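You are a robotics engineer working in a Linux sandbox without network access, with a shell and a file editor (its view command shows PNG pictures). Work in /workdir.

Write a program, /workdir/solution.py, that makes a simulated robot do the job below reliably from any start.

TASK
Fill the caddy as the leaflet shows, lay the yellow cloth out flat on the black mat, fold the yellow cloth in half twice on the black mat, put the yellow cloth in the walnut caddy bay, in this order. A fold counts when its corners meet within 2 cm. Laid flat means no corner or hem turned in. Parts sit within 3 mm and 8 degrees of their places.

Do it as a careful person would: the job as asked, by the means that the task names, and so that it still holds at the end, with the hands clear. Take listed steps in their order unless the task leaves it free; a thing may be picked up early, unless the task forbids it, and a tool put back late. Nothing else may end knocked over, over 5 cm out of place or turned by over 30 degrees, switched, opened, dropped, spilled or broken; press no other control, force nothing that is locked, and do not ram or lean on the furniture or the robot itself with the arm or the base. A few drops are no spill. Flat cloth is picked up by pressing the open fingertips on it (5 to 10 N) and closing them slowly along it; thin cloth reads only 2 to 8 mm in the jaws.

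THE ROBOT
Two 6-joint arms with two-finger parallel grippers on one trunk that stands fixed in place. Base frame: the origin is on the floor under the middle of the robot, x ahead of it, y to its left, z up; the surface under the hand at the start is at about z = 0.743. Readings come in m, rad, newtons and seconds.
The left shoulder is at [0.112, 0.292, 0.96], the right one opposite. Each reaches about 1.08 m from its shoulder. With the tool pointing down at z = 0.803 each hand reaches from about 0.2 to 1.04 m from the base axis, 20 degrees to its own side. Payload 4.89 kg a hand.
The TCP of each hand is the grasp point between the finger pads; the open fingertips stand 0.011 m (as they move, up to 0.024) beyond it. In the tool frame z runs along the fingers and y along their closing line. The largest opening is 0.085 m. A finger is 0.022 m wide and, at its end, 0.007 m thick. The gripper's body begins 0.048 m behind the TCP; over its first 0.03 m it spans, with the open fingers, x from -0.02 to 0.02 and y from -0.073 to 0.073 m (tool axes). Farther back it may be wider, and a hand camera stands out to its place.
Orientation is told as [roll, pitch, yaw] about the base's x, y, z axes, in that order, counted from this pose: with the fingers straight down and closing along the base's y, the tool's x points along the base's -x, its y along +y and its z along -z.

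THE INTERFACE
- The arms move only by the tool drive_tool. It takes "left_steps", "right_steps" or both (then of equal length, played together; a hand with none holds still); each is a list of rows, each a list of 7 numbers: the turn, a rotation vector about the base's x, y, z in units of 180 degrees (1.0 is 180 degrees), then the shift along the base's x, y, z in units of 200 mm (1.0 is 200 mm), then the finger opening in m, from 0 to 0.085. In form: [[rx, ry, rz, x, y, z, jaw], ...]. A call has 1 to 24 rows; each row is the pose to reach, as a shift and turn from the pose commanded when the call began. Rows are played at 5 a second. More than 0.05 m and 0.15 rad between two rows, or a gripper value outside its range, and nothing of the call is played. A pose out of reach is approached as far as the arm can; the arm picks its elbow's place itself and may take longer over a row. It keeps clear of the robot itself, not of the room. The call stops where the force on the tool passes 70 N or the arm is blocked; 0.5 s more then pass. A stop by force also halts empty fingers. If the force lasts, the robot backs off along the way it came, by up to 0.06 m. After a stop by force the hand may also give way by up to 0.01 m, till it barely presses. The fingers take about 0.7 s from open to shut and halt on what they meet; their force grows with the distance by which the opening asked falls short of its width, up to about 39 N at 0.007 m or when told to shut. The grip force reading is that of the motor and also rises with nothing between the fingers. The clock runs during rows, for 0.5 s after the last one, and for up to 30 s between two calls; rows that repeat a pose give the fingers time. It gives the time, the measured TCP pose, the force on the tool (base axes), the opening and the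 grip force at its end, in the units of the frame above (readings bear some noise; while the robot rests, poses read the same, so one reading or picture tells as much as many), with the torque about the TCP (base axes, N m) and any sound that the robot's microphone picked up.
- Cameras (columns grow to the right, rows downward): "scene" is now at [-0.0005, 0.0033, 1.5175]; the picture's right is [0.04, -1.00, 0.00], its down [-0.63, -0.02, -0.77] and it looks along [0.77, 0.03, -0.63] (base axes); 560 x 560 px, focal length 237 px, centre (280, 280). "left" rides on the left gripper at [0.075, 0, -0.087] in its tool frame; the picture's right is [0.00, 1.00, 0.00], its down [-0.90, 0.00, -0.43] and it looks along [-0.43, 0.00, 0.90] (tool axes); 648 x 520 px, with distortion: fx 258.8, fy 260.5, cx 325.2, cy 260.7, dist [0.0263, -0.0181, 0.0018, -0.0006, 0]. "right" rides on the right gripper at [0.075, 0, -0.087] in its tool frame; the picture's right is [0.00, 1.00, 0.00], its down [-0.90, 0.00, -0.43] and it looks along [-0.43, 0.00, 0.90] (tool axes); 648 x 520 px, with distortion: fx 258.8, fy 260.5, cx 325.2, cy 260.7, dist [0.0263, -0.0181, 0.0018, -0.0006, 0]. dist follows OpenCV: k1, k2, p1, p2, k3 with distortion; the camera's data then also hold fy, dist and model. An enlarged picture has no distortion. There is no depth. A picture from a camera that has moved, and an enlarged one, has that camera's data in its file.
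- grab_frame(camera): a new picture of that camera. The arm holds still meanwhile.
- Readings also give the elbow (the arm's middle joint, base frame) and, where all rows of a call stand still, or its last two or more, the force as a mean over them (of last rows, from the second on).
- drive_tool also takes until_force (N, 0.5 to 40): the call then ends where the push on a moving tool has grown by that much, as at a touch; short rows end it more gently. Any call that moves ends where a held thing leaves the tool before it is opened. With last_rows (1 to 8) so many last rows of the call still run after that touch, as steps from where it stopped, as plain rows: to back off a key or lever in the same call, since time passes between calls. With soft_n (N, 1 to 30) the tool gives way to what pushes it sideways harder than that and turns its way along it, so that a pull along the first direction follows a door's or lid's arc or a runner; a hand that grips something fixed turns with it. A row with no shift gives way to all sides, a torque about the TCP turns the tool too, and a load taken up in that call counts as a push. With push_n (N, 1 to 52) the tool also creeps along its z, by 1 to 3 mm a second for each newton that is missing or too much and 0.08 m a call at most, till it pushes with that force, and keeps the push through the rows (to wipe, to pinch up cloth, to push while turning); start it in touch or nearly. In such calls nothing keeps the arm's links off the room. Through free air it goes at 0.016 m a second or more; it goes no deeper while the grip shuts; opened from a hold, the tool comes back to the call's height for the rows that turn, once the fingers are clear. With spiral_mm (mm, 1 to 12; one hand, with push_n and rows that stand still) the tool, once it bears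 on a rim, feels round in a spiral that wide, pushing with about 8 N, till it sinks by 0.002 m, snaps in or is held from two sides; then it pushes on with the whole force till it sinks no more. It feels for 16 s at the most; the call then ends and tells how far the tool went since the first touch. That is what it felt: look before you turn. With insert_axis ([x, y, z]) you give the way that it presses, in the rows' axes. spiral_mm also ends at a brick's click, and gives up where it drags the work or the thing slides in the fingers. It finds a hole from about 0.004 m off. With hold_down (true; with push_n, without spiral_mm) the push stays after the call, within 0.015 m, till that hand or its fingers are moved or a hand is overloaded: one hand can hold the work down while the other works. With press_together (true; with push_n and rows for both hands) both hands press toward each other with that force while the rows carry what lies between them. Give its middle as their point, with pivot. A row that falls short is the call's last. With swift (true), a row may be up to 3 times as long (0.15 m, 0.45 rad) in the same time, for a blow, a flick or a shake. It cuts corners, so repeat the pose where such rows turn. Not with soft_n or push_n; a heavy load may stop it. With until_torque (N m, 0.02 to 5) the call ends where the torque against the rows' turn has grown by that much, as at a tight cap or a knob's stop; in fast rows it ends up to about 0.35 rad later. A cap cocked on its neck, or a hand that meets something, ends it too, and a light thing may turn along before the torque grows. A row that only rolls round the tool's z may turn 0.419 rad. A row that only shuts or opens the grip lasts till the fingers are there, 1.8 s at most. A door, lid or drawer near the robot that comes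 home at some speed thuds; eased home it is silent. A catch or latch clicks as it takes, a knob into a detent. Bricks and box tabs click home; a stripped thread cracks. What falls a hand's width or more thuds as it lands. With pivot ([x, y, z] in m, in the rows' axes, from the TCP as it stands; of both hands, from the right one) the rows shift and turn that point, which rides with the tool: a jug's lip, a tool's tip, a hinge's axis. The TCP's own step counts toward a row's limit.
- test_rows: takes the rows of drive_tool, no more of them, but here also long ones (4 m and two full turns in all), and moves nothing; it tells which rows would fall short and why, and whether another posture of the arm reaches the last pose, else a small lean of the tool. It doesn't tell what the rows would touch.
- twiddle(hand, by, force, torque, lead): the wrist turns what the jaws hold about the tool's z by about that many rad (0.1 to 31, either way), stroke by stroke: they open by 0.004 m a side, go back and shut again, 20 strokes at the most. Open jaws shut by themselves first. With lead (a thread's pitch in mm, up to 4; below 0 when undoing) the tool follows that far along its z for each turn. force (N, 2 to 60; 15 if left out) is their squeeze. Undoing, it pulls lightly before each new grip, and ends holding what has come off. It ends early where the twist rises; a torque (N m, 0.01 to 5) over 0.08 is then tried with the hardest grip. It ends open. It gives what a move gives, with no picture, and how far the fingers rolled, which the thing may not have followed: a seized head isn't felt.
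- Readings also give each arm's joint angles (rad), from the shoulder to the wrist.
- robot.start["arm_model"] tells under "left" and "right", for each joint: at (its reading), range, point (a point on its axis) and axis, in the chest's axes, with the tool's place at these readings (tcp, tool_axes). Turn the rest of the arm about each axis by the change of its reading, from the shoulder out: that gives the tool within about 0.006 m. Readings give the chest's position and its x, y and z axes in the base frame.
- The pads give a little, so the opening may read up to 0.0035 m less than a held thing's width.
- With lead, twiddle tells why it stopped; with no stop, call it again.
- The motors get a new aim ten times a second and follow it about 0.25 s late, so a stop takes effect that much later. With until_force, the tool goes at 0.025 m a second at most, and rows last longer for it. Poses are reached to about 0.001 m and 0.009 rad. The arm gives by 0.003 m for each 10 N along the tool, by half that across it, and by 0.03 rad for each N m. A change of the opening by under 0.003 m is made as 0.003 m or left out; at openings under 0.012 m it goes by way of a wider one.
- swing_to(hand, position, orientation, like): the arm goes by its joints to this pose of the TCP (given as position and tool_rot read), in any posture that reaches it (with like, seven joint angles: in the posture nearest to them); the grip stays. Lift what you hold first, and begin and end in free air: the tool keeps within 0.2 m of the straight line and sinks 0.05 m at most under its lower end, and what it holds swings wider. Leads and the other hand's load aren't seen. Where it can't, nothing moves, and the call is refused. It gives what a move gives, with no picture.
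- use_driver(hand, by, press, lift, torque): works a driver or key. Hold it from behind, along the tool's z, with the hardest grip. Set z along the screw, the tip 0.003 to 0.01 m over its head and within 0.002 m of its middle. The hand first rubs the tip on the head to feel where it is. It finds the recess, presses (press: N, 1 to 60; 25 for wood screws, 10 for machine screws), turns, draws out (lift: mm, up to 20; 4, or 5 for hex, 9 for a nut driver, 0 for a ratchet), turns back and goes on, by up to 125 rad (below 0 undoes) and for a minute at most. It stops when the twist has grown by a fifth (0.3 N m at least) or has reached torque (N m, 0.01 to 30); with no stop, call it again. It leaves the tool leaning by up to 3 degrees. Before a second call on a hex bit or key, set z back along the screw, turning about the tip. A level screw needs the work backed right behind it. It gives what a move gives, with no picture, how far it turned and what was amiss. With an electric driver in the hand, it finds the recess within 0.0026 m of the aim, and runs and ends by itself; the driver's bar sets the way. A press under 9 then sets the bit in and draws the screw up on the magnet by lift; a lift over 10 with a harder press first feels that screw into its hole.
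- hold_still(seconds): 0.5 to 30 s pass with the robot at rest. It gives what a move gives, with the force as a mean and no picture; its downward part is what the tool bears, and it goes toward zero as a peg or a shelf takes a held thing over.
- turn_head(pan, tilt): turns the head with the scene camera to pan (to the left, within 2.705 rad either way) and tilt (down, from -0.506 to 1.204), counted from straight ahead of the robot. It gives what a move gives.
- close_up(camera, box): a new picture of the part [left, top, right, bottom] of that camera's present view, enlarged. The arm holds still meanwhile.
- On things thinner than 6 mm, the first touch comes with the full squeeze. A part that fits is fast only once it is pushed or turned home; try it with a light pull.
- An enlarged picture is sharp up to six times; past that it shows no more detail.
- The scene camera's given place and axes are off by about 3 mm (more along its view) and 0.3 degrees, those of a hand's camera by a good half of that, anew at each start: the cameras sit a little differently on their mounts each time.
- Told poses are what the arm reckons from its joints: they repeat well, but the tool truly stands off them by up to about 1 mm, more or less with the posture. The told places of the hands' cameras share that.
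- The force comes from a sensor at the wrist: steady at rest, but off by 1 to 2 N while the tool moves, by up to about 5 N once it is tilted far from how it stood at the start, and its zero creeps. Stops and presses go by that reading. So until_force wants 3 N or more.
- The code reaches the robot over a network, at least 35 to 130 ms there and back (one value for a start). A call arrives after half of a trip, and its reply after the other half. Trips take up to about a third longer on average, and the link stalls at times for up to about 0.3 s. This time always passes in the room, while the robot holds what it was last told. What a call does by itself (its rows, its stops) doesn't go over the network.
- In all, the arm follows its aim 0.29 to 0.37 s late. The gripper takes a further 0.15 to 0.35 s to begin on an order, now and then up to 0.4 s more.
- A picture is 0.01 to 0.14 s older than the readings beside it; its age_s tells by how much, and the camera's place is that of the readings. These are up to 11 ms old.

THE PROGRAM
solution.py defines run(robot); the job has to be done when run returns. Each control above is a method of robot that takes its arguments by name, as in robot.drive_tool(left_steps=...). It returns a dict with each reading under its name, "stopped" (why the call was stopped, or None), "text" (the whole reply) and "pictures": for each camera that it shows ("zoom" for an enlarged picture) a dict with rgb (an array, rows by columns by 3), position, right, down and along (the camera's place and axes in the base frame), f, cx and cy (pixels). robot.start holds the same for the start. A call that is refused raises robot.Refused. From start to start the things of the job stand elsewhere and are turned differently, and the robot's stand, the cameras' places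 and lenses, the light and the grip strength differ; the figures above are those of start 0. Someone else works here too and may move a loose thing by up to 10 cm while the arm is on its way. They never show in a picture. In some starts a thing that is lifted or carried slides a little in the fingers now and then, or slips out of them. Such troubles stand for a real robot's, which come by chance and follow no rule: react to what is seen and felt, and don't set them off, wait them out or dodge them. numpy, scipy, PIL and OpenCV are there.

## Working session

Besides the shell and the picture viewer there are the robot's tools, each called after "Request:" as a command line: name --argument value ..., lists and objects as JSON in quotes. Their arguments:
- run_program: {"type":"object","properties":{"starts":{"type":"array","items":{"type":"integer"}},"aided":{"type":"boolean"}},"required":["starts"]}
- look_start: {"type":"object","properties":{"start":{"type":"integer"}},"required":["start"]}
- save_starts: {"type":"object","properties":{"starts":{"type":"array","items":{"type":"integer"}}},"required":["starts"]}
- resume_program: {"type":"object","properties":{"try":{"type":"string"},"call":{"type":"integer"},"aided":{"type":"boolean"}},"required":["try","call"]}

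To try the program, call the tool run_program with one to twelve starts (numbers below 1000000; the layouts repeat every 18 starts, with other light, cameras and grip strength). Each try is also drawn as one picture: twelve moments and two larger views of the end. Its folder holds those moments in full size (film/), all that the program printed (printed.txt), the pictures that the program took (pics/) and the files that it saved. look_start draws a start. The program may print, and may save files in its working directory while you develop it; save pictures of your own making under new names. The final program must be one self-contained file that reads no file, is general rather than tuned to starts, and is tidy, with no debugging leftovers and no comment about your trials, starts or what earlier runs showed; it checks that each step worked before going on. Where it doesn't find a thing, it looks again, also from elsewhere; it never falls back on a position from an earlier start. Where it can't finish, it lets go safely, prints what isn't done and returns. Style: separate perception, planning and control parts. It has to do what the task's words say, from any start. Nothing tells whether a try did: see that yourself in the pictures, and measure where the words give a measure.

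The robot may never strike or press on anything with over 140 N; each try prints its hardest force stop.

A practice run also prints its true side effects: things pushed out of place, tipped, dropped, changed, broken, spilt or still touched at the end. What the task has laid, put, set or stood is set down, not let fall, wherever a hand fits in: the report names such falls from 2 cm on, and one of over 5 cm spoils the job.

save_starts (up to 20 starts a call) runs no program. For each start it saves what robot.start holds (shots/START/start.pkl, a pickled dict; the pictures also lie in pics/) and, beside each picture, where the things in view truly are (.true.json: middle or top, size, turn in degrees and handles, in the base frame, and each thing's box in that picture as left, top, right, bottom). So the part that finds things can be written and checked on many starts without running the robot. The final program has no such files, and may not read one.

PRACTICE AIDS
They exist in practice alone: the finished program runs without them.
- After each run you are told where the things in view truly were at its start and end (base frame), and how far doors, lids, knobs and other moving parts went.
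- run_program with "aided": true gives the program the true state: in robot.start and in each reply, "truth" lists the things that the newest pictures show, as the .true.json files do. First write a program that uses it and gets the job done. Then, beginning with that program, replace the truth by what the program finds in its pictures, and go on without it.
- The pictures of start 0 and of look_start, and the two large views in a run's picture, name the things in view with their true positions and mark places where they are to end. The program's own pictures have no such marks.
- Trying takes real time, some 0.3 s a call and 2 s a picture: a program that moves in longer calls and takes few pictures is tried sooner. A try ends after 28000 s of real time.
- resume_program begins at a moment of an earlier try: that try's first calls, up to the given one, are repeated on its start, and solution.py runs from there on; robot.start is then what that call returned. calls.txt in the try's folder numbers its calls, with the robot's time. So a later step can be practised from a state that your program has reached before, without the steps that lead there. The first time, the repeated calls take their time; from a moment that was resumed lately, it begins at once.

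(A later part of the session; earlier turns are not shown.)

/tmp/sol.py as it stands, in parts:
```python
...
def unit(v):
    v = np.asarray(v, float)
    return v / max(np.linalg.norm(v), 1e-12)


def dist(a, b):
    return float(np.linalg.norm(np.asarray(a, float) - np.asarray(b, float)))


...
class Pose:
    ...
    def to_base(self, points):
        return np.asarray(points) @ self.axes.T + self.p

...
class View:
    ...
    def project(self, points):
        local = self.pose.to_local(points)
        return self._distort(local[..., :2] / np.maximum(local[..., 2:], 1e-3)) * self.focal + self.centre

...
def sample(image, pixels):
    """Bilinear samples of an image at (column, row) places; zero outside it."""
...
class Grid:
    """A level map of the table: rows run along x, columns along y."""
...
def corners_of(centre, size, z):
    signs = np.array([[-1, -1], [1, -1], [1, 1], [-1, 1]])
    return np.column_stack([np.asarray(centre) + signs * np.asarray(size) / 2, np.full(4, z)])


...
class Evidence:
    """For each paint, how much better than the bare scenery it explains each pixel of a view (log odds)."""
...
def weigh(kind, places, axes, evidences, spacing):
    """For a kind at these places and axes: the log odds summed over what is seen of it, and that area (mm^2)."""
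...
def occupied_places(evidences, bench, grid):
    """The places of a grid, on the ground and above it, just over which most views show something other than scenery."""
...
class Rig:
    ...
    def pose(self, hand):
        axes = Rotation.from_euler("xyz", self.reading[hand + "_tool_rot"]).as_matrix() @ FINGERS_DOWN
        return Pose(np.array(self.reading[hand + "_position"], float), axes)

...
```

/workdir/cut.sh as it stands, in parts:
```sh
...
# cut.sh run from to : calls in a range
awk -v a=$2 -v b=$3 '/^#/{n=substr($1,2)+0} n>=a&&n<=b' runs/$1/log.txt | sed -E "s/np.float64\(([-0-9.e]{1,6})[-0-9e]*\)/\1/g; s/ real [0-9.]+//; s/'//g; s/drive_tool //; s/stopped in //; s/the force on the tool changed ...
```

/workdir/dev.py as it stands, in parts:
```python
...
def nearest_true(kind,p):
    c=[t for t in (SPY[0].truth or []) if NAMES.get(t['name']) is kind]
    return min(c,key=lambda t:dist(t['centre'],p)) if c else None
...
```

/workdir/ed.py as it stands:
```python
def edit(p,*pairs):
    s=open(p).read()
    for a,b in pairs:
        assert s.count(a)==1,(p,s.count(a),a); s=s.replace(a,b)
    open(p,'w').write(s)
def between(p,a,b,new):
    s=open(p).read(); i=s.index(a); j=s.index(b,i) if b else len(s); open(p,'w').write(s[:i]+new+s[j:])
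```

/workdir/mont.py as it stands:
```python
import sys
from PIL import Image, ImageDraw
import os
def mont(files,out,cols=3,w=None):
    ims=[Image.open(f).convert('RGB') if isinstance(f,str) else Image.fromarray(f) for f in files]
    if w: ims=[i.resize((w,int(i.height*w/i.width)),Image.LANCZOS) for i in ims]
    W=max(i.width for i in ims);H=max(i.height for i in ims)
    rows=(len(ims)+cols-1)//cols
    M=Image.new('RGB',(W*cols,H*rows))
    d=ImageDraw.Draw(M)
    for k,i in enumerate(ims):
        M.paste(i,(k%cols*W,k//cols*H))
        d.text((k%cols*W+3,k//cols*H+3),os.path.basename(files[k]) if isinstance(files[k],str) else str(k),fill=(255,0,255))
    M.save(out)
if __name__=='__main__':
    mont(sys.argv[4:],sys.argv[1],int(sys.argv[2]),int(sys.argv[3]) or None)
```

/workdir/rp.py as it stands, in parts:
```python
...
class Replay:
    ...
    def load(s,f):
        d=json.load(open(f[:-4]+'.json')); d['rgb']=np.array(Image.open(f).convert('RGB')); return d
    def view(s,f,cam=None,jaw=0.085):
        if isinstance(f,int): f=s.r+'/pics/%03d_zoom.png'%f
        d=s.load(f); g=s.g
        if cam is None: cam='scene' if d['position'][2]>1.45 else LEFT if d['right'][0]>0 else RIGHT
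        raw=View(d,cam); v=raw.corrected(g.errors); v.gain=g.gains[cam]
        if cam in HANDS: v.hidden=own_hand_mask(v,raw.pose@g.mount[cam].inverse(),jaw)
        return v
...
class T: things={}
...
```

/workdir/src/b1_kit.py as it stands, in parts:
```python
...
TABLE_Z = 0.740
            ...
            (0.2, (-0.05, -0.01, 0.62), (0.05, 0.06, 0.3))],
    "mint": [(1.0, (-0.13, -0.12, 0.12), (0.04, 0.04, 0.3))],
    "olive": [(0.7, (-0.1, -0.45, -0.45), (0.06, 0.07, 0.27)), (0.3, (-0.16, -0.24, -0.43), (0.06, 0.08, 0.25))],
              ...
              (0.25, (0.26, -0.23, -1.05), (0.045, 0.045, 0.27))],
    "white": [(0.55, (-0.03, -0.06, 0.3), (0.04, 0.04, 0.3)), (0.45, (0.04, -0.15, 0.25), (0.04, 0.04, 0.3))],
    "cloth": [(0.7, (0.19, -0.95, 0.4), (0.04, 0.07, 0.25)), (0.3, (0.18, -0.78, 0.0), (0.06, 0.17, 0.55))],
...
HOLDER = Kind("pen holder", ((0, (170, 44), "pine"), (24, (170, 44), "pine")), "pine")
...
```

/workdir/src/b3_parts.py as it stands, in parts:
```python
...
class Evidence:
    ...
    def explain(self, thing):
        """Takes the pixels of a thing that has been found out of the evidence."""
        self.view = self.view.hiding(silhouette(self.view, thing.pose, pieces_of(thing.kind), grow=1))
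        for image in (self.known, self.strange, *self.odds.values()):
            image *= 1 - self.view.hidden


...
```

```bash
cd /workdir; grep ">> 0 survey\|>> 7 survey\|>> 8 survey" runs/080_start185/log.txt | cut -c1-150; python3 mont.py /tmp/m.png 2 600 runs/080_start185/n000_survey.jpg runs/080_start185/n007_survey.jpg; sed -n '/^def find_things/,/^def leftover/p' src/b3_parts.py
```

```text
>> 0 survey pen holder up [0.7474 0.3851 0.752 ] 16864 2.31 0.69 true-est [-0.4 -0.1  0. ] tilt 0 yaw -90.0 (est -0)
>> 0 survey cork block up [0.7733 0.5146 0.763 ] 2990 2.26 0.76 true-est [-0.3  0.4  0. ] tilt 0 yaw -38.0 (est 52)
>> 0 survey applicator up [0.7842 0.4531 0.765 ] 2791 2.28 0.56 true-est [-0.2 -0.1  0. ] tilt 0 yaw 18.0 (est 0)
>> 0 survey wax tin up [0.6725 0.1982 0.758 ] 3236 1.78 0.43 true-est [-0.5 -0.2  0. ] tilt 0 yaw 164.0 (est 0)
>> 0 survey oil bottle up [0.8771 0.4022 0.784 ] 2038 1.42 0.6 true-est [-0.1 -0.2  0. ] tilt 0 yaw 103.0 (est 0)
>> 0 survey filler stick up [0.9698 0.2581 0.766 ] 1037 1.7 0.7 true-est [ 0.2 -0.1  0. ] tilt 0 yaw -90.0 (est 5)
>> 0 survey filler stick up [0.7264 0.2915 0.766 ] 588 1.14 0.76 true-est [-0.4 -0.5  0. ] tilt 0 yaw 147.0 (est 56)
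>> 0 survey filler stick up [0.6144 0.2994 0.766 ] 617 1.21 0.72 true-est [-0.4 -0.4  0. ] tilt 0 yaw -9.0 (est -6)
>> 0 survey pen up [0.8138 0.3841 0.792 ] 257 1.37 0.68 true-est [-0.8  0.9  0. ] tilt 0 yaw -90.0 (est -0)
>> 0 survey soap bottle LYING [0.7787 0.3743 0.754 ] 30 1.32 0.98 true-est [  23.3 -149.3   26. ] tilt 0 yaw 101.0 (est -0)
>> 7 survey pen holder up [0.7475 0.3851 0.752 ] 8144 2.27 0.84 true-est [-0.5 -0.1  0. ] tilt 0 yaw -90.0 (est -0)
>> 7 survey cork block up [0.7733 0.5148 0.763 ] 1644 2.29 0.78 true-est [-0.3  0.2  0. ] tilt 0 yaw -38.0 (est 52)
>> 7 survey applicator up [0.7841 0.4531 0.765 ] 1505 2.3 0.59 true-est [-0.1 -0.1  0. ] tilt 0 yaw 18.0 (est 0)
>> 7 survey wax tin up [0.6724 0.1982 0.758 ] 1540 1.75 0.43 true-est [-0.4 -0.2  0. ] tilt 0 yaw 164.0 (est 0)
>> 7 survey filler stick up [0.9699 0.2583 0.766 ] 538 1.71 0.71 true-est [ 0.1 -0.3  0. ] tilt 0 yaw -90.0 (est 5)
>> 7 survey filler stick up [0.7265 0.2915 0.766 ] 277 1.06 0.83 true-est [-0.5 -0.5  0. ] tilt 0 yaw 147.0 (est 58)
>> 7 survey filler stick up [0.6145 0.2994 0.766 ] 305 1.2 0.75 true-est [-0.5 -0.4  0. ] tilt 0 yaw -9.0 (est -4)
>> 7 survey pen up [0.8136 0.3848 0.792 ] 217 1.52 0.76 true-est [-0.6  0.2  0. ] tilt 0 yaw -90.0 (est -0)
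>> 7 survey soap bottle LYING [0.728  0.3739 0.754 ] 18 0.88 0.99 true-est [  74.  -148.9   26. ] tilt 0 yaw 99.0 (est -179)
>> 8 survey pen holder up [0.7474 0.3852 0.752 ] 8373 2.29 0.74 true-est [-0.4 -0.2  0. ] tilt 0 yaw -90.0 (est -0)
>> 8 survey cork block up [0.7733 0.5147 0.763 ] 1559 2.29 0.76 true-est [-0.3  0.3  0. ] tilt 0 yaw -38.0 (est 53)
>> 8 survey applicator up [0.7841 0.4531 0.765 ] 1406 2.29 0.57 true-est [-0.1 -0.1  0. ] tilt 0 yaw 18.0 (est 0)
>> 8 survey wax tin up [0.6726 0.1981 0.758 ] 1612 1.77 0.42 true-est [-0.6 -0.1  0. ] tilt 0 yaw 164.0 (est 0)
>> 8 survey filler stick up [0.9698 0.2582 0.766 ] 521 1.71 0.69 true-est [ 0.2 -0.2  0. ] tilt 0 yaw -90.0 (est 6)
>> 8 survey filler stick up [0.7263 0.2915 0.766 ] 301 1.17 0.78 true-est [-0.3 -0.5  0. ] tilt 0 yaw 147.0 (est 56)
>> 8 survey filler stick up [0.6143 0.2993 0.766 ] 315 1.24 0.7 true-est [-0.3 -0.3  0. ] tilt 0 yaw -9.0 (est -6)
>> 8 survey pen up [0.8134 0.3846 0.792 ] 232 1.52 0.72 true-est [-0.4  0.4  0. ] tilt 0 yaw -90.0 (est -0)
>> 8 survey soap bottle LYING [0.7397 0.3744 0.754 ] 16 0.82 0.98 true-est [  62.3 -149.4   26. ] tilt 0 yaw 99.0 (est -0)
def find_things(evidences, bench, grid, kinds, fallen):
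    """Finds things of these kinds (a kind may be listed more than once) on a grid, the plainest first.

    The kinds listed as fallen are looked for in any pose, the others resting on level ground.
    """
    feet, places = occupied_places(evidences, bench, grid)
    wanted, found, unfitted, fitted = list(kinds), [], [], []
    for kind in dict.fromkeys(kinds if len(feet) else []):
        keep = kinds.count(kind) + 2
        unfitted += [Thing(kind, *guess) for guess in guesses(kind, feet, restings(kind), evidences, keep + 1)]
        if kind in fallen:
            unfitted += [Thing(kind, *guess, tumbled=True) for guess in guesses(kind, places, [tumblings(kind)], evidences, keep)]
    while unfitted or fitted:
        guess = max(unfitted, key=lambda g: g.gain, default=None)
        thing = max(fitted, key=lambda g: g.score, default=None)
        if thing is None or (guess is not None and guess.gain > 0.8 * thing.score):
            unfitted = [g for g in unfitted if g is not guess]
            guess = fit(guess, evidences)
            fitted += [guess] if guess.quality > 0.4 and guess.share + 0.1 * guess.quality > 0.4 else []
            continue
        found.append(top_first(thing))
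        wanted.remove(thing.kind)
        for evidence in evidences:
            evidence.explain(thing)
        unfitted += [g for g in fitted if g is not thing and dist(g.middle, thing.middle) < 0.12]
        fitted = [g for g in fitted if g.kind in wanted and dist(g.middle, thing.middle) >= 0.12]
        if thing.kind is HOLDER:
            unfitted = [g for g in unfitted if g.kind is not PEN or not stands_in(g, thing)] + pen_in_holder(thing)
        unfitted = [g for g in unfitted if g.kind in wanted]
    return found + find_things(evidences, bench, grid, wanted, fallen) if found and wanted else found


def top_first(thing):
    """The thing with the end that is higher, or else nearer the robot, as its top, if its ends are alike."""
    if thing.kind.is_reversible and thing.pose.axes[:, 2] @ (-1.0, 0.0, 4.0) < 0:
        return replace(thing, pose=thing.pose @ Pose(thing.kind.height * UP, FINGERS_DOWN))
    return thing


def stands_in(thing, holder):
    return bool(np.all(np.abs(holder.pose.to_local(thing.middle)[:2]) < HOLDER.size_at(0) / 2))


def leftover_points(evidences, bench, grid):
```

View /tmp/m.png

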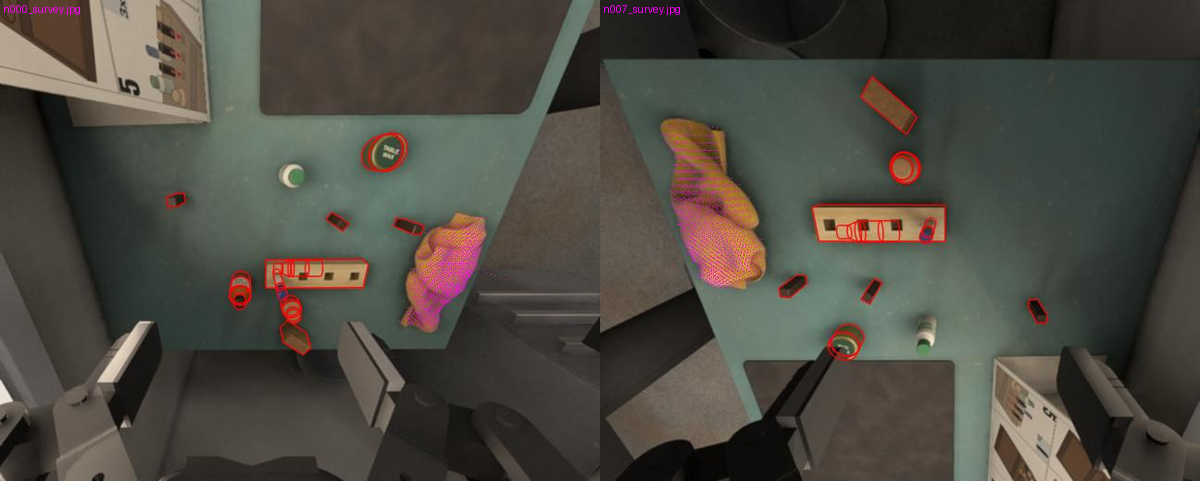

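```bash
cd /workdir; sed -n '/^class Evidence/,/^def fit(/p' src/b3_parts.py | cut -c1-160; sed -n '/^def occupied_places/,/^def /p' src/b3_parts.py;  sed -n '/^def leftover_points/,/^def /p' src/b3_parts.py; sed -n '/^def colours/,/^def /p' src/b2_see.py
```

```text
class Evidence:
    """For each paint, how much better than the bare scenery it explains each pixel of a view (log odds)."""

    def __init__(self, view, bench):
        red, blue, bright = colours(view)
        chroma, light = np.dstack([red, blue]), np.log(bright + 4)[..., None]
        mat = silhouette(view, bench.mat, [corners_of((0, 0), (MAT_SIDE, MAT_SIDE), MAT_Z)])
        caddy = silhouette(view, bench.caddy, [caddy_block()], grow=3)
        known = 1 - silhouette(view, bench.leaflet, [leaflet_wedge(0.012)])
        if view.hidden is not None:
            known &= 1 - view.hidden
        teal = cv2.erode((table_colour(view) > 0.9).astype(np.uint8), np.ones((5, 5), np.uint8)) & known & (1 - mat)
        known &= convex_cover(largest_patches(teal | mat | caddy))
        grey = mat & known & (1 - caddy) & (np.hypot(red, blue) < 0.06)
        radius = 0.04 * view.focal[0] / (view.pose.p[2] - TABLE_Z)
        table = local_mean(chroma, teal, radius, (-0.27, -0.01))
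        light = light - local_mean(light + MAT_DARKER * mat[..., None], teal | grey, radius, np.median(light) + 0.3)
        self.features = np.dstack([chroma, light])
        beside, reach = np.dstack([chroma - table, light]), np.ones((7, 7), np.uint8)
        scenery = (1 - cv2.erode(mat, reach)) * mixture(beside, GROUND["table"])
        scenery += cv2.dilate(mat, reach) * mixture(self.features, GROUND["mat"])
        self.cloth = mixture(self.features, PAINTS["cloth"])
        scenery += 0.3 * self.cloth + caddy * mixture(self.features, PAINTS["walnut"])
        self.view = view.hiding(1 - known)
        self.strange = known / (1 + scenery)
        self.known = known.astype(np.float32)
        self.odds = {name: np.log((mixture(self.features, paint) + 0.5) / (scenery + 1.0)).clip(-2.0, 3.0) * self.known
                     for name, paint in PAINTS.items()}

    def explain(self, thing):
        """Takes the pixels of a thing that has been found out of the evidence."""
        self.view = self.view.hiding(silhouette(self.view, thing.pose, pieces_of(thing.kind), grow=1))
        for image in (self.known, self.strange, *self.odds.values()):
            image *= 1 - self.view.hidden


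def largest_patches(mask):
    """The connected patches of a mask that are not much smaller than its largest."""
    _, labels = cv2.connectedComponents(cv2.dilate(mask, np.ones((9, 9), np.uint8)))
    sizes = np.bincount(labels[mask > 0], minlength=labels.max() + 1)
    return mask & (sizes[labels] > 0.2 * sizes.max())


def convex_cover(mask):
    cover = np.zeros_like(mask)
    return cv2.fillConvexPoly(cover, cv2.convexHull(cv2.findNonZero(mask)), 1) if mask.any() else cover


def caddy_block():
    return np.vstack([corners_of((0, 0), CADDY_SIZE, z) for z in (TABLE_Z, CADDY_Z)])


def leaflet_wedge(margin=0.0):
    depth, width, height = np.array(LEAFLET_SIZE) + (2 * margin, 2 * margin, margin)
    return np.vstack([corners_of((0, 0), (depth, width), TABLE_Z),
                      corners_of((0, 0), (0.02 + 2 * margin, width), TABLE_Z + height)])


def weigh(kind, places, axes, evidences, spacing):
    """For a kind at these places and axes: the log odds summed over what is seen of it, and that area (mm^2)."""
    skin = skin_of(kind, spacing)
    axes = np.broadcast_to(axes, (len(places), 3, 3))
    gain, area = np.zeros(len(places)), np.zeros(len(places))
    for evidence in evidences:
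        eyes = np.einsum("ni,nij->nj", evidence.view.pose.p - places, axes)
        toward = eyes @ skin.normals.T - np.sum(skin.points * skin.normals, axis=1)
        weights = np.maximum(toward, 0) * (skin.areas * 1e6) / np.linalg.norm(eyes, axis=1, keepdims=True)
        for paint in set(skin.paints):
            chosen = (skin.paints == paint) & weights.any(0)
            pixels = evidence.view.project(places[:, None] + skin.points[chosen] @ axes.transpose(0, 2, 1))
            gain += np.sum(weights[:, chosen] * sample(evidence.odds[paint], pixels), axis=1)
            area += np.sum(weights[:, chosen] * sample(evidence.known, pixels), axis=1)
    return gain / len(evidences), area / len(evidences)


def refine(thing, evidences, moves, first=0.004, last=0.0003):
    """Slides and turns a thing till it fits the evidence best. moves: rows of a shift and a turn about its middle."""
    pose, step = thing.pose, first
    centre = UP * thing.kind.height / 2
    mixes = np.array(list(itertools.product((0, -1, 1), repeat=len(moves))))
    offsets = mixes[np.abs(mixes).sum(1) <= (3 if len(moves) <= 3 else 1)] @ np.array(moves, float)
    for _ in range(40):
        turns = Rotation.from_rotvec(offsets[:, 3:] * step).as_matrix() @ pose.axes
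        places = pose.to_base(centre) + offsets[:, :3] * step - turns @ centre
        spacing = float(np.clip(np.sqrt(thing.kind.size_at(0).max() * thing.kind.height) / 25, 0.001, 0.004))
        gain, area = weigh(thing.kind, places, turns, evidences, spacing * (2 if step > 0.0015 else 1))
        best = int(np.argmax(gain))
        pose = Pose(places[best], turns[best])
        if best == 0:
            step /= 2
            if step < last:
                break
    return replace(thing, pose=pose, gain=gain[best], quality=gain[best] / max(area[best], 20.0))


def level_moves(thing):
    """The ways in which a resting thing can lie differently."""
    moves = [(1, 0, 0, 0, 0, 0), (0, 1, 0, 0, 0, 0)]
    if thing.upright and thing.kind.is_round:
        return moves
    extent = thing.kind.size_at(0).max() if thing.upright else thing.kind.height
    return moves + [(0, 0, 0, 0, 0, 2 / extent)]


def free_moves(thing):
    """The ways in which a tumbled thing can lie differently."""
    x, y, z = thing.pose.axes.T
    turns = [2 * x / thing.kind.height, 2 * y / thing.kind.height, 2 * z / thing.kind.size_at(0).max()]
    return [(*shift, 0, 0, 0) for shift in (x, y, z)] + [(0, 0, 0, *axis) for axis in turns[:2 if thing.kind.is_round else 3]]


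def restings(kind):
    """For each way in which a kind can rest, its poses with the middle of its footprint on the origin."""
    size = np.resize(kind.size_at(0), 2)
    period = 0.1 if kind.is_round else np.pi / 2 if size[0] == size[1] else np.pi
    ways = [(Pose(np.zeros(3), np.eye(3)), period, min(0.5, 0.014 / size.max()))]
    if kind is not HOLDER:
        for width, roll in {size[1]: np.pi / 2, size[0]: 0.0}.items():
            lying = Pose(np.array([-kind.height / 2, 0.0, width / 2]), turn([0, np.pi / 2, 0]) @ turn_z(roll))
            ways.append((lying, 2 * np.pi if kind.is_round else np.pi, 0.3))
    if kind is TIN:
        ways.append((Pose(kind.height * UP, FINGERS_DOWN), period, 0.5))
    return [[level_pose(0, 0, yaw) @ way for yaw in np.linspace(0, period, int(np.ceil(period / step)), endpoint=False)]
            for way, period, step in ways]


def tumblings(kind):
    """Poses of a kind turned every way about its middle, which lies a little over the origin."""
    size = kind.size_at(0)
    rolls = np.arange(0, 0.1 if kind.is_round else np.pi / 2 if size[0] == size[1] else np.pi, np.pi / 4)
    frames = [turn_z(yaw) @ turn([0, tilt, 0]) @ turn_z(roll) for tilt in np.radians(np.arange(0, 181 if kind.is_round else 91, 22.5))
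              for yaw in np.linspace(0, 2 * np.pi, 1 + int(15 * np.sin(tilt)), endpoint=False) for roll in rolls]
    return [Pose(0.008 * UP - axes[:, 2] * kind.height / 2, axes) for axes in frames]


def ground_z(bench, xy):
    """The height of the table, the mat, the caddy or its bay under these places."""
    points = np.concatenate([xy, np.zeros_like(xy[..., :1])], -1)

    def within(pose, centre, size):
        return np.all(np.abs(pose.to_local(points)[..., :2] - centre) < np.array(size) / 2, -1)

    return np.select([within(bench.mat, 0, (MAT_SIDE, MAT_SIDE)), within(bench.caddy, BAY_CENTRE, BAY_SIZE),
                      within(bench.caddy, 0, CADDY_SIZE)], [MAT_Z, BAY_Z, CADDY_Z], TABLE_Z)


def occupied_places(evidences, bench, grid):
    """The places of a grid, on the ground and above it, just over which most views show something other than scenery."""
    feet = grid.points(0.0).reshape(-1, 3)
    feet[:, 2] = ground_z(bench, feet[:, :2])
    heights = 0.005 + 0.006 * np.arange(9)
    strange, seen = 0.0, 0.0
    for evidence in evidences:
        pixels = evidence.view.project(feet + heights[:, None, None] * UP)
        strange = strange + sample(cv2.dilate(evidence.strange, np.ones((3, 3), np.uint8)), pixels).clip(0, 0.2) / 0.2
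        seen = seen + sample(evidence.known, pixels)
    strange, seen = strange[:-1] + strange[1:], seen[:-1] + seen[1:]
    layers, cells = np.nonzero((strange > 0.65 * seen) & (seen > 3))
    return feet[np.unique(cells[layers < 4])], feet[cells] + 0.006 * layers[:, None] * UP


def guesses(kind, places, groups, evidences, keep):
    """For each group of poses, the best few of them shifted to one of these places, with their gains."""
    spacing = round(float(np.sqrt(kind.size_at(0).max() * kind.height) / 3.5), 3)
    paints = set(skin_of(kind, spacing).paints)
    odds = sum(np.max([sample(e.odds[paint], e.view.project(places + height * UP)) for paint in paints], axis=0)
               for e in evidences for height in (0.004, 0.012, 0.02))
    places = places[np.argsort(-odds)]
    _, firsts = np.unique(np.round(places / (kind.size_at(0).min() / 4)), axis=0, return_index=True)
    places = places[np.sort(firsts)[:300]]
    for ways in groups:
        gains = np.array([weigh(kind, places + way.p, way.axes, evidences, spacing)[0] for way in ways])
        for _ in range(keep):
            way, place = np.unravel_index(np.argmax(gains), gains.shape)
            if gains[way, place] > 0:
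                yield ways[way].shifted(places[place]), gains[way, place]
                gains[:, np.linalg.norm(places - places[place], axis=1) < 0.02] = 0.0


def pen_in_holder(holder):
    """Where a pen would stand in the holder's outer sockets."""
    return [Thing(PEN, holder.pose @ Pose(np.array(PEN_SOCKET) * (side, 1, 1), np.eye(3)), np.inf) for side in (-1, 1)]


@functools.lru_cache(maxsize=None)
def fine_pieces(kind):
    """A kind's bands and its two end faces as finely drawn convex pieces, from the foot up."""
    rings = [rim((0, 0), np.array(size) / 1000, z / 1000, size[0] / 12000, margin=0)[0] if kind.is_round
             else corners_of((0, 0), np.array(size) / 1000, z / 1000) for z, size, _ in kind.profile]
    return [rings[0]] + [np.concatenate(pair) for pair in zip(rings, rings[1:])] + [rings[-1]]


def contour(thing, view, count=90):
    """Points in a thing's frame along the outlines of its bands that a view shows, and their picture normals."""
    pieces = fine_pieces(thing.kind)
    eye = thing.pose.to_local(view.pose.p)[2]
    nearest_first = sorted(pieces, key=lambda piece: abs(piece[:, 2].mean() - eye))
    spacing = np.ptp(view.project(thing.pose.to_base(np.concatenate(pieces))), axis=0).sum() * 2 / count
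    fronts, points, normals = [], [], []
    for piece in nearest_first:
        pixels = view.project(thing.pose.to_base(piece))
        order = cv2.convexHull(pixels.astype(np.float32), returnPoints=False).ravel()
        order = np.append(order, order[0])
        sides = np.diff(pixels[order], axis=0)
        lengths = np.maximum(np.linalg.norm(sides, axis=1), 1e-9)
        outward = np.column_stack([sides[:, 1], -sides[:, 0]]) / lengths[:, None]
        marks = np.concatenate([[0.0], np.cumsum(lengths)])
        steps = np.arange(spacing / 2, marks[-1], spacing)
        side = np.searchsorted(marks, steps) - 1
        along = np.column_stack([np.interp(steps, marks, column) for column in piece[order].T])
        seen = view.project(thing.pose.to_base(along))
        free = np.ones(len(steps), bool)
        for corners, faces in fronts:
            free &= (seen @ faces.T - np.sum(corners * faces, axis=1)).max(1) > 0.3
        fronts.append((pixels[order[:-1]], outward))
        points.append(along[free])
        normals.append(outward[side][free])
    return np.concatenate(points), np.concatenate(normals)


def moved(thing, move):
    """The thing's pose after a shift and a turn about its middle."""
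    turned = turn(move[3:])
    return Pose(thing.middle + move[:3] + turned @ (thing.pose.p - thing.middle), turned @ thing.pose.axes)


def snap(thing, views, moves, reaches=(0.003, 0.0015, 0.001)):
    """Fits a thing's outlines to the edges in the pictures, and notes the share of them that lie on an edge."""
    moves = np.array(moves, float)
    for reach in reaches:
        misses, slopes, sharp, slack = [], [], [], []
        for view in views:
            points, normals = contour(thing, view)
            pixels = view.project(thing.pose.to_base(points))
            seen = view.shows(pixels + 2 * normals, 4)
            if not seen.any():
                continue
            points, normals, pixels = points[seen], normals[seen], pixels[seen]
            scale = view.focal[0] / view.pose.to_local(thing.middle)[2]
            offsets, steep = steepest_step(view.shades, pixels, normals, max(reach * scale, 2.5))
            shifts = [view.project(moved(thing, 1e-4 * move).to_base(points)) - pixels for move in moves]
            slopes.append(np.sum(np.array(shifts) * normals, axis=-1).T * 1e4 / scale)
            misses.append(offsets / scale)
            sharp.append(ramp(steep, 0.008, 0.025))
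            slack.append(np.full(len(pixels), 0.0005 + 0.4 / scale))
        if not misses:
            return replace(thing, share=0.0)
        misses, slopes, sharp, slack = (np.concatenate(values) for values in (misses, slopes, sharp, slack))
        step = np.zeros(len(moves))
        for _ in range(4):
            weights = sharp / slack ** 2 / (1 + ((misses - slopes @ step) / np.maximum(slack / 2, reach / 4)) ** 2)
            step = np.linalg.solve((slopes.T * weights) @ slopes + np.eye(len(moves)) * 1e6, (slopes.T * weights) @ misses)
        share = float(np.sum(sharp * (np.abs(misses - slopes @ step) < slack)) / max(len(misses), 30))
        thing = replace(thing, pose=moved(thing, step @ moves), share=share)
    return thing


def fit(thing, evidences):
def occupied_places(evidences, bench, grid):
    """The places of a grid, on the ground and above it, just over which most views show something other than scenery."""
    feet = grid.points(0.0).reshape(-1, 3)
    feet[:, 2] = ground_z(bench, feet[:, :2])
    heights = 0.005 + 0.006 * np.arange(9)
    strange, seen = 0.0, 0.0
    for evidence in evidences:
        pixels = evidence.view.project(feet + heights[:, None, None] * UP)
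        strange = strange + sample(cv2.dilate(evidence.strange, np.ones((3, 3), np.uint8)), pixels).clip(0, 0.2) / 0.2
        seen = seen + sample(evidence.known, pixels)
    strange, seen = strange[:-1] + strange[1:], seen[:-1] + seen[1:]
    layers, cells = np.nonzero((strange > 0.65 * seen) & (seen > 3))
    return feet[np.unique(cells[layers < 4])], feet[cells] + 0.006 * layers[:, None] * UP


def guesses(kind, places, groups, evidences, keep):
def leftover_points(evidences, bench, grid):
    """Points over a grid at which every view shows the cloth, or something else that has not been explained."""
    feet = grid.points(0.0)[::2, ::2].reshape(-1, 3)
    feet[:, 2] = ground_z(bench, feet[:, :2])
    layers = []
    for height in np.arange(0.005, 0.09, 0.007):
        against, seen = 0.0, 0.0
        for evidence in evidences:
            pixels = evidence.view.project(feet + height * UP)
            known = sample(evidence.known, pixels)
            against = against + known * (sample(evidence.cloth, pixels) < 0.3) * (sample(evidence.strange, pixels) < 0.12)
            seen = seen + known
        feet = feet[(against < 0.5) & (seen > 2.5)]
        layers.append(feet + height * UP)
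    return np.concatenate(layers)


def find_in_hand(kind, view, tool, held):
def colours(view):
    """Redness and blueness (log ratios to green) and brightness of the white-balanced picture."""
    rgb = cv2.GaussianBlur(view.rgb.astype(np.float32), (0, 0), 0.8) * view.gain.astype(np.float32)
    logs = np.log(rgb + 4.0)
    return logs[..., 0] - logs[..., 1], logs[..., 2] - logs[..., 1], rgb[..., 1]


def table_colour(view):
```

```bash
cd /workdir; cat > t_s.py <<'E'
from rp import *
k,truth=pickle.load(open('runs/080_start185/n000_survey.pkl','rb')); b=k['bench']
E=[Evidence(v,b) for v in k['views']]; P=np.array([0.802,0.225,0.74])
for e in E:
    o=[]
    for z in (0.005,0.015,0.035,0.052):
        d=unit((e.view.pose.p-P)*(1,1,0)); px=e.view.project(P+z*UP+d*0.014*(z>0)); 
        o.append('%s s%.2f k%d'%(np.round(sample(e.features,px[None])[0],2),sample(e.strange,px[None])[0],sample(e.known,px[None])[0]))
    t=sample(e.features,e.view.project(P+(0.04,0.02,0))[None])[0]
    print(' '.join(o),'table',np.round(t,2))
print(k['views'][1].gain,k['views'][0].gain)
print(weigh(SOAP,P[None],np.eye(3),E,0.002))
f,_=occupied_places(E,b,Grid(P[:2]-0.05,P[:2]+0.05,0.004)); print(len(f))
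E
timeout 100 python3 t_s.py; sed -n '/^def balance_on_mat/,/^def /p' src/d_survey.py; sed -n '/^def table_colour/,/^def /p' src/b2_see.py
```

```text
[-0.11  0.01 -0.44] s0.08 k1 [-0.09  0.01 -0.23] s0.07 k1 [-0.23 -0.07 -0.12] s0.16 k1 [-0.11  0.01  0.03] s0.05 k1 table [-0.19 -0.04 -0.18]
[-0.14 -0.04 -0.61] s0.12 k1 [-0.11 -0.04 -0.52] s0.13 k1 [-0.22 -0.15 -0.55] s0.83 k1 [-0.1  -0.05 -0.22] s0.12 k1 table [-0.22 -0.01  0.03]
[-0.11 -0.03 -0.26] s0.10 k1 [-0.08 -0.04 -0.2 ] s0.18 k1 [-0.19 -0.12 -0.28] s0.57 k1 [-0.06 -0.04  0.16] s0.34 k1 table [-0.24 -0.01  0.04]
[-0.14 -0.02  0.09] s0.09 k1 [-0.13 -0.03  0.18] s0.15 k1 [-0.12 -0.05  0.22] s0.24 k1 [-0.08 -0.02  0.42] s0.44 k1 table [-0.24 -0.01  0.03]
[-0.12  0.01 -0.49] s0.10 k1 [-0.11  0.   -0.31] s0.08 k1 [-0.23 -0.07 -0.27] s0.17 k1 [-0.11 -0.01 -0.14] s0.06 k1 table [-0.17 -0.    0.07]
[-0.14  0.01 -0.25] s0.07 k1 [-0.09  0.01 -0.11] s0.14 k1 [-0.21 -0.09 -0.24] s0.22 k1 [-0.11 -0.01  0.07] s0.11 k1 table [-0.2  -0.01  0.02]
[0.8842 1.     1.1315] [0.9143 1.     1.1071]
(array([137.7829]), array([1229.9188]))
55
def balance_on_mat(view, mat):
    """The gains that make the mat grey in this picture."""
    pixels = view.project(mat.to_base(Grid.around((0, 0), MAT_SIDE / 2 - 0.02, 0.01).points(MAT_Z)))
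    return grey_gain(sample(view.rgb.astype(np.float32), pixels[view.shows(pixels)]))


def find_bench(rig):
def table_colour(view):
    """How far each pixel looks like the table's teal top, from 0 to 1."""
    red, blue, _ = colours(view)
    return ramp(-red, 0.05, 0.13) * ramp(blue, -0.2, -0.1) * ramp(-blue, -0.3, -0.18)


def grey_gain(rgb):
```

```bash
cd /workdir; python3 - <<'E'
from ed import *
edit('src/b1_kit.py',
('''    "white": [(0.55, (-0.03, -0.06, 0.3), (0.04, 0.04, 0.3)), (0.45, (0.04, -0.15, 0.25), (0.04, 0.04, 0.3))],''',
'''    "white": [(0.45, (-0.03, -0.06, 0.3), (0.04, 0.04, 0.3)), (0.35, (0.04, -0.15, 0.25), (0.04, 0.04, 0.3)),
              (0.2, (-0.1, -0.02, -0.1), (0.025, 0.025, 0.3))],'''),
('''    "mint": [(1.0, (-0.13, -0.12, 0.12), (0.04, 0.04, 0.3))],''','''    "mint": [(0.75, (-0.13, -0.12, 0.12), (0.04, 0.04, 0.3)), (0.25, (-0.21, -0.1, -0.25), (0.03, 0.03, 0.25))],'''))
edit('src/b3_parts.py',("if guess.quality > 0.4 and guess.share + 0.1 * guess.quality > 0.4 else []","if is_credible(guess) else []"),
('def find_things(','''def is_credible(thing):
    """Whether enough of a fitted thing is seen, with colours and edges that bear it out."""
    return thing.gain > 50 and thing.share + 0.1 * thing.quality > 0.4 and thing.quality > (0.15 if thing.share > 0.55 else 0.4)


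def find_things('''))
E
cat > t_s2.py <<'E'
from rp import *
for f in sys.argv[1:]:
    k,truth=pickle.load(open(f,'rb')); b=k['bench']; T.truth=truth
    E=[Evidence(v,b) for v in k['views']]
    for t,e in itertools.product(k['seated'],E): e.explain(t)
    two=len(E)>8; A=np.vstack([b.mat.to_base(corners_of((0.125,0.27*s),(0.65,0.7),TABLE_Z)) for s in ((1,-1) if two else (1,))])
    F=find_things(E,b,Grid(A.min(0),A.max(0),0.004),k['wanted']+[HOLDER],k['fallen'])
    bad=[(t.kind.name,round(t.gain),round(t.quality,2),round(t.share,2),round(dist(nearest_true(t.kind,t.middle)['centre'],t.middle)*1000,1) if nearest_true(t.kind,t.middle) else None) for t in F]
    print(f[5:-11],len(F),'of',len(k['wanted'])+1,'old',len(k['found']),'mingain',min(x[1] for x in bad),[x for x in bad if x[4] is None or x[4]>2 or x[0] in('soap bottle',)])
E
(timeout 280 python3 -u t_s2.py runs/080_start185/n00[07]_survey.pkl runs/080_start18[134]/n000_survey.pkl runs/080_start190/n0[0-9]*_survey.pkl > /tmp/a.txt 2>&1 &  timeout 280 python3 -u t_s2.py runs/080_start18[89]/n000_survey.pkl runs/080_start19[37]/n000_survey.pkl runs/080_start192/n0[0-9]*_survey.pkl runs/080_start183/n0[1-9]*_survey.pkl > /tmp/b.txt 2>&1; wait); cat /tmp/a.txt /tmp/b.txt | sed 's/np.float64//g'
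```

```text
080_start185/n000 10 of 10 old 10 mingain 258 [('cork block', 2990, (2.26), 0.76, None), ('applicator', 2791, (2.28), 0.56, None), ('wax tin', 3236, (1.78), 0.43, None), ('oil bottle', 2045, (1.43), 0.6, None), ('soap bottle', 1369, (1.11), 0.63, None), ('filler stick', 1037, (1.7), 0.7, None), ('filler stick', 596, (1.13), 0.77, None), ('filler stick', 617, (1.21), 0.72, None)]
080_start185/n007 9 of 9 old 9 mingain 220 [('cork block', 1644, (2.29), 0.78, None), ('applicator', 1505, (2.3), 0.59, None), ('wax tin', 1540, (1.75), 0.43, None), ('soap bottle', 635, (1.04), 0.63, None), ('filler stick', 538, (1.71), 0.71, None), ('filler stick', 289, (1.11), 0.82, None), ('filler stick', 305, (1.2), 0.75, None)]
080_start181/n000 10 of 10 old 10 mingain 533 [('pen holder', 17242, (2.42), 0.9, None), ('cork block', 3706, (2.15), 0.75, None), ('oil bottle', 2903, (1.74), 0.68, None), ('applicator', 2986, (2.42), 0.63, None), ('wax tin', 3087, (1.78), 0.52, None), ('soap bottle', 2369, (1.72), 0.63, None), ('filler stick', 812, (1.7), 0.83, None), ('filler stick', 844, (1.69), 0.79, None), ('filler stick', 712, (1.41), 0.8, None)]
080_start183/n000 10 of 10 old 10 mingain 337 [('cork block', 4053, (2.23), 0.93, None), ('applicator', 3214, (2.43), 0.62, None), ('soap bottle', 2677, (2.28), 0.69, None), ('oil bottle', 2509, (1.78), 0.69, None), ('wax tin', 2473, (1.22), 0.58, None), ('filler stick', 1056, (1.75), 0.84, None), ('filler stick', 1078, (1.85), 0.8, None), ('filler stick', 572, (1.37), 0.72, None)]
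080_start184/n000 10 of 10 old 10 mingain 316 [('pen holder', 15255, (2.07), 0.79, None), ('cork block', 3806, (2.08), 0.8, None), ('applicator', 2664, (1.94), 0.65, None), ('soap bottle', 2269, (1.81), 0.64, None), ('wax tin', 2826, (1.74), 0.48, None), ('oil bottle', 2019, (1.59), 0.64, None), ('filler stick', 607, (1.16), 0.75, None), ('filler stick', 381, (0.93), 0.69, None), ('filler stick', 316, (0.74), 0.75, None)]
080_start190/n000 10 of 10 old 10 mingain 425 [('pen holder', 16867, (2.35), 0.86, None), ('cork block', 2743, (1.87), 0.74, None), ('oil bottle', 2609, (1.64), 0.64, None), ('soap bottle', 2158, (2.05), 0.64, None), ('applicator', 2016, (2.17), 0.63, None), ('wax tin', 3022, (1.75), 0.38, None), ('filler stick', 872, (1.75), 0.77, None), ('filler stick', 843, (1.73), 0.77, None), ('filler stick', 529, (1.53), 0.73, None)]
080_start190/n036 5 of 5 old 5 mingain 359 [('pen holder', 8514, (2.37), 0.91, None), ('wax tin', 993, (1.83), 0.47, None), ('filler stick', 416, (1.69), 0.87, None), ('filler stick', 364, (1.61), 0.82, None), ('filler stick', 359, (1.52), 0.78, None)]
080_start188/n000 10 of 10 old 10 mingain 396 [('cork block', 2635, (1.66), 0.81, None), ('wax tin', 3193, (1.61), 0.49, None), ('applicator', 2446, (2.15), 0.64, None), ('soap bottle', 2629, (1.79), 0.56, None), ('oil bottle', 2158, (1.4), 0.65, None), ('filler stick', 655, (1.3), 0.81, None), ('filler stick', 663, (1.27), 0.72, None), ('filler stick', 552, (1.26), 0.71, None)]
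080_start189/n000 10 of 10 old 10 mingain 324 [('pen holder', 15698, (2.29), 0.82, None), ('cork block', 2734, (1.33), 0.78, None), ('wax tin', 3047, (1.78), 0.52, None), ('applicator', 2731, (2.08), 0.56, None), ('soap bottle', 2058, (1.97), 0.65, None), ('oil bottle', 1434, (1.12), 0.64, None), ('filler stick', 496, (1.01), 0.74, None), ('filler stick', 417, (0.95), 0.69, None), ('filler stick', 324, (0.92), 0.72, None)]
080_start193/n000 10 of 10 old 10 mingain 480 [('cork block', 3357, (2.14), 0.8, None), ('oil bottle', 2769, (1.79), 0.73, None), ('soap bottle', 3037, (2.45), 0.63, None), ('applicator', 3078, (2.3), 0.6, None), ('wax tin', 4069, (2.14), 0.44, None), ('filler stick', 835, (1.61), 0.87, None), ('filler stick', 930, (1.71), 0.79, None), ('filler stick', 814, (1.75), 0.81, None)]
080_start197/n000 10 of 10 old 10 mingain 484 [('cork block', 3449, (2.04), 0.88, None), ('applicator', 2796, (2.21), 0.65, None), ('wax tin', 3221, (1.65), 0.48, None), ('soap bottle', 2465, (2.19), 0.62, None), ('oil bottle', 2236, (1.47), 0.59, None), ('filler stick', 748, (1.5), 0.67, None), ('filler stick', 535, (1.29), 0.79, None), ('filler stick', 570, (1.31), 0.72, None)]
080_start192/n000 10 of 10 old 9 mingain 455 [('pen holder', 14461, (1.97), 0.8, None), ('wax tin', 3391, (1.73), 0.52, None), ('cork block', 2008, (1.55), 0.85, None), ('applicator', 2608, (2.09), 0.55, None), ('oil bottle', 1616, (1.14), 0.7, None), ('soap bottle', 1680, (1.4), 0.62, None), ('filler stick', 889, (1.59), 0.83, None), ('filler stick', 864, (1.63), 0.81, None), ('filler stick', 660, (1.32), 0.8, None)]
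080_start192/n001 10 of 10 old 10 mingain 151 [('pen holder', 7651, (2.11), 0.78, None), ('cork block', 1438, (1.78), 0.84, None), ('wax tin', 1657, (1.69), 0.54, None), ('oil bottle', 950, (1.15), 0.66, None), ('soap bottle', 775, (1.43), 0.56, None), ('applicator', 689, (2.04), 0.56, None), ('filler stick', 349, (1.36), 0.79, None), ('filler stick', 252, (1.54), 0.82, None), ('filler stick', 214, (1.5), 0.8, None)]
080_start192/n013 9 of 9 old 9 mingain 224 [('pen holder', 7580, (2.07), 0.77, None), ('wax tin', 1648, (1.68), 0.51, None), ('cork block', 985, (1.53), 0.85, None), ('applicator', 1285, (2.07), 0.56, None), ('filler stick', 433, (1.58), 0.81, None), ('filler stick', 424, (1.59), 0.79, None), ('filler stick', 320, (1.28), 0.76, None), ('soap bottle', 575, (0.62), 0.56, None)]
080_start192/n044 5 of 5 old 5 mingain 311 [('pen holder', 7473, (2.03), 0.75, None), ('wax tin', 736, (0.82), 0.51, None), ('filler stick', 439, (1.6), 0.78, None), ('filler stick', 418, (1.59), 0.8, None), ('filler stick', 311, (1.23), 0.71, None)]
080_start183/n055 2 of 2 old 2 mingain 213 [('filler stick', 213, (0.82), 0.84, None)]
```

```bash
cd /workdir; python3 mont.py /tmp/m.png 6 250 $(ls runs/080_start193/v0*.png | tail -18); grep -E "^>> [0-9]+ (stroke|hem|pair)|stretched" runs/080_start193/log.txt | tail -22 | cut -c1-110 | sed 's/np.float64//g'
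```

```text
>> 65 pair 0.77 [] {'cost': (12.4)}  @ 531
>> stretched {'span': 0.25, 'w': [0.0021, 0.0021], 'way': -1, 'steps': True}
>> 66 stroke 0.65 [] {'gaps': [91, 24, 84, 91]}  @ 549
>> 67 stroke 0.83 [] {'gaps': [75, 9, 17, 75]}  @ 568
>> 68 hem 0.85 [] {'cost': (3.7)}  @ 587
>> stretched {'span': 0.252, 'w': [0.0021, 0.0021], 'way': 1, 'steps': True}
>> 69 hem 0.77 [] {'cost': (5.5)}  @ 602
>> 70 hem 0.74 [] {'cost': (6.6)}  @ 613
>> 71 pair 0.74 [] {'cost': (9.7)}  @ 624
>> stretched {'span': 0.267, 'w': [0.0021, 0.0021], 'way': 1, 'steps': True}
>> 72 pair 0.77 [] {'cost': (8.6)}  @ 642
>> stretched {'span': 0.242, 'w': [0.0021, 0.0023], 'way': -1, 'steps': True}
>> 73 stroke 0.77 [] {'gaps': [79, 3, 61, 79]}  @ 661
>> 74 stroke 0.94 [] {'gaps': [38, 5, 22, 38]}  @ 679
>> 75 hem 0.9 [] {'cost': (5.9)}  @ 697
>> stretched {'span': 0.248, 'w': [0.0021, 0.0021], 'way': 1, 'steps': True}
>> 76 stroke 0.76 [] {'gaps': [62, 62, 61, 26]}  @ 712
>> 77 stroke 0.96 [] {'gaps': [31, 14, 14, 31]}  @ 727
>> 78 hem 0.9 [] {'cost': (7.3)}  @ 740
>> stretched {'span': 0.253, 'w': [0.0021, 0.0021], 'way': 1, 'steps': True}
>> 79 stroke 0.75 [] {'gaps': [75, 75, 59, 17]}  @ 755
>> 80 stroke 0.92 [] {'gaps': [27, 32, 32, 18]}  @ 770
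```

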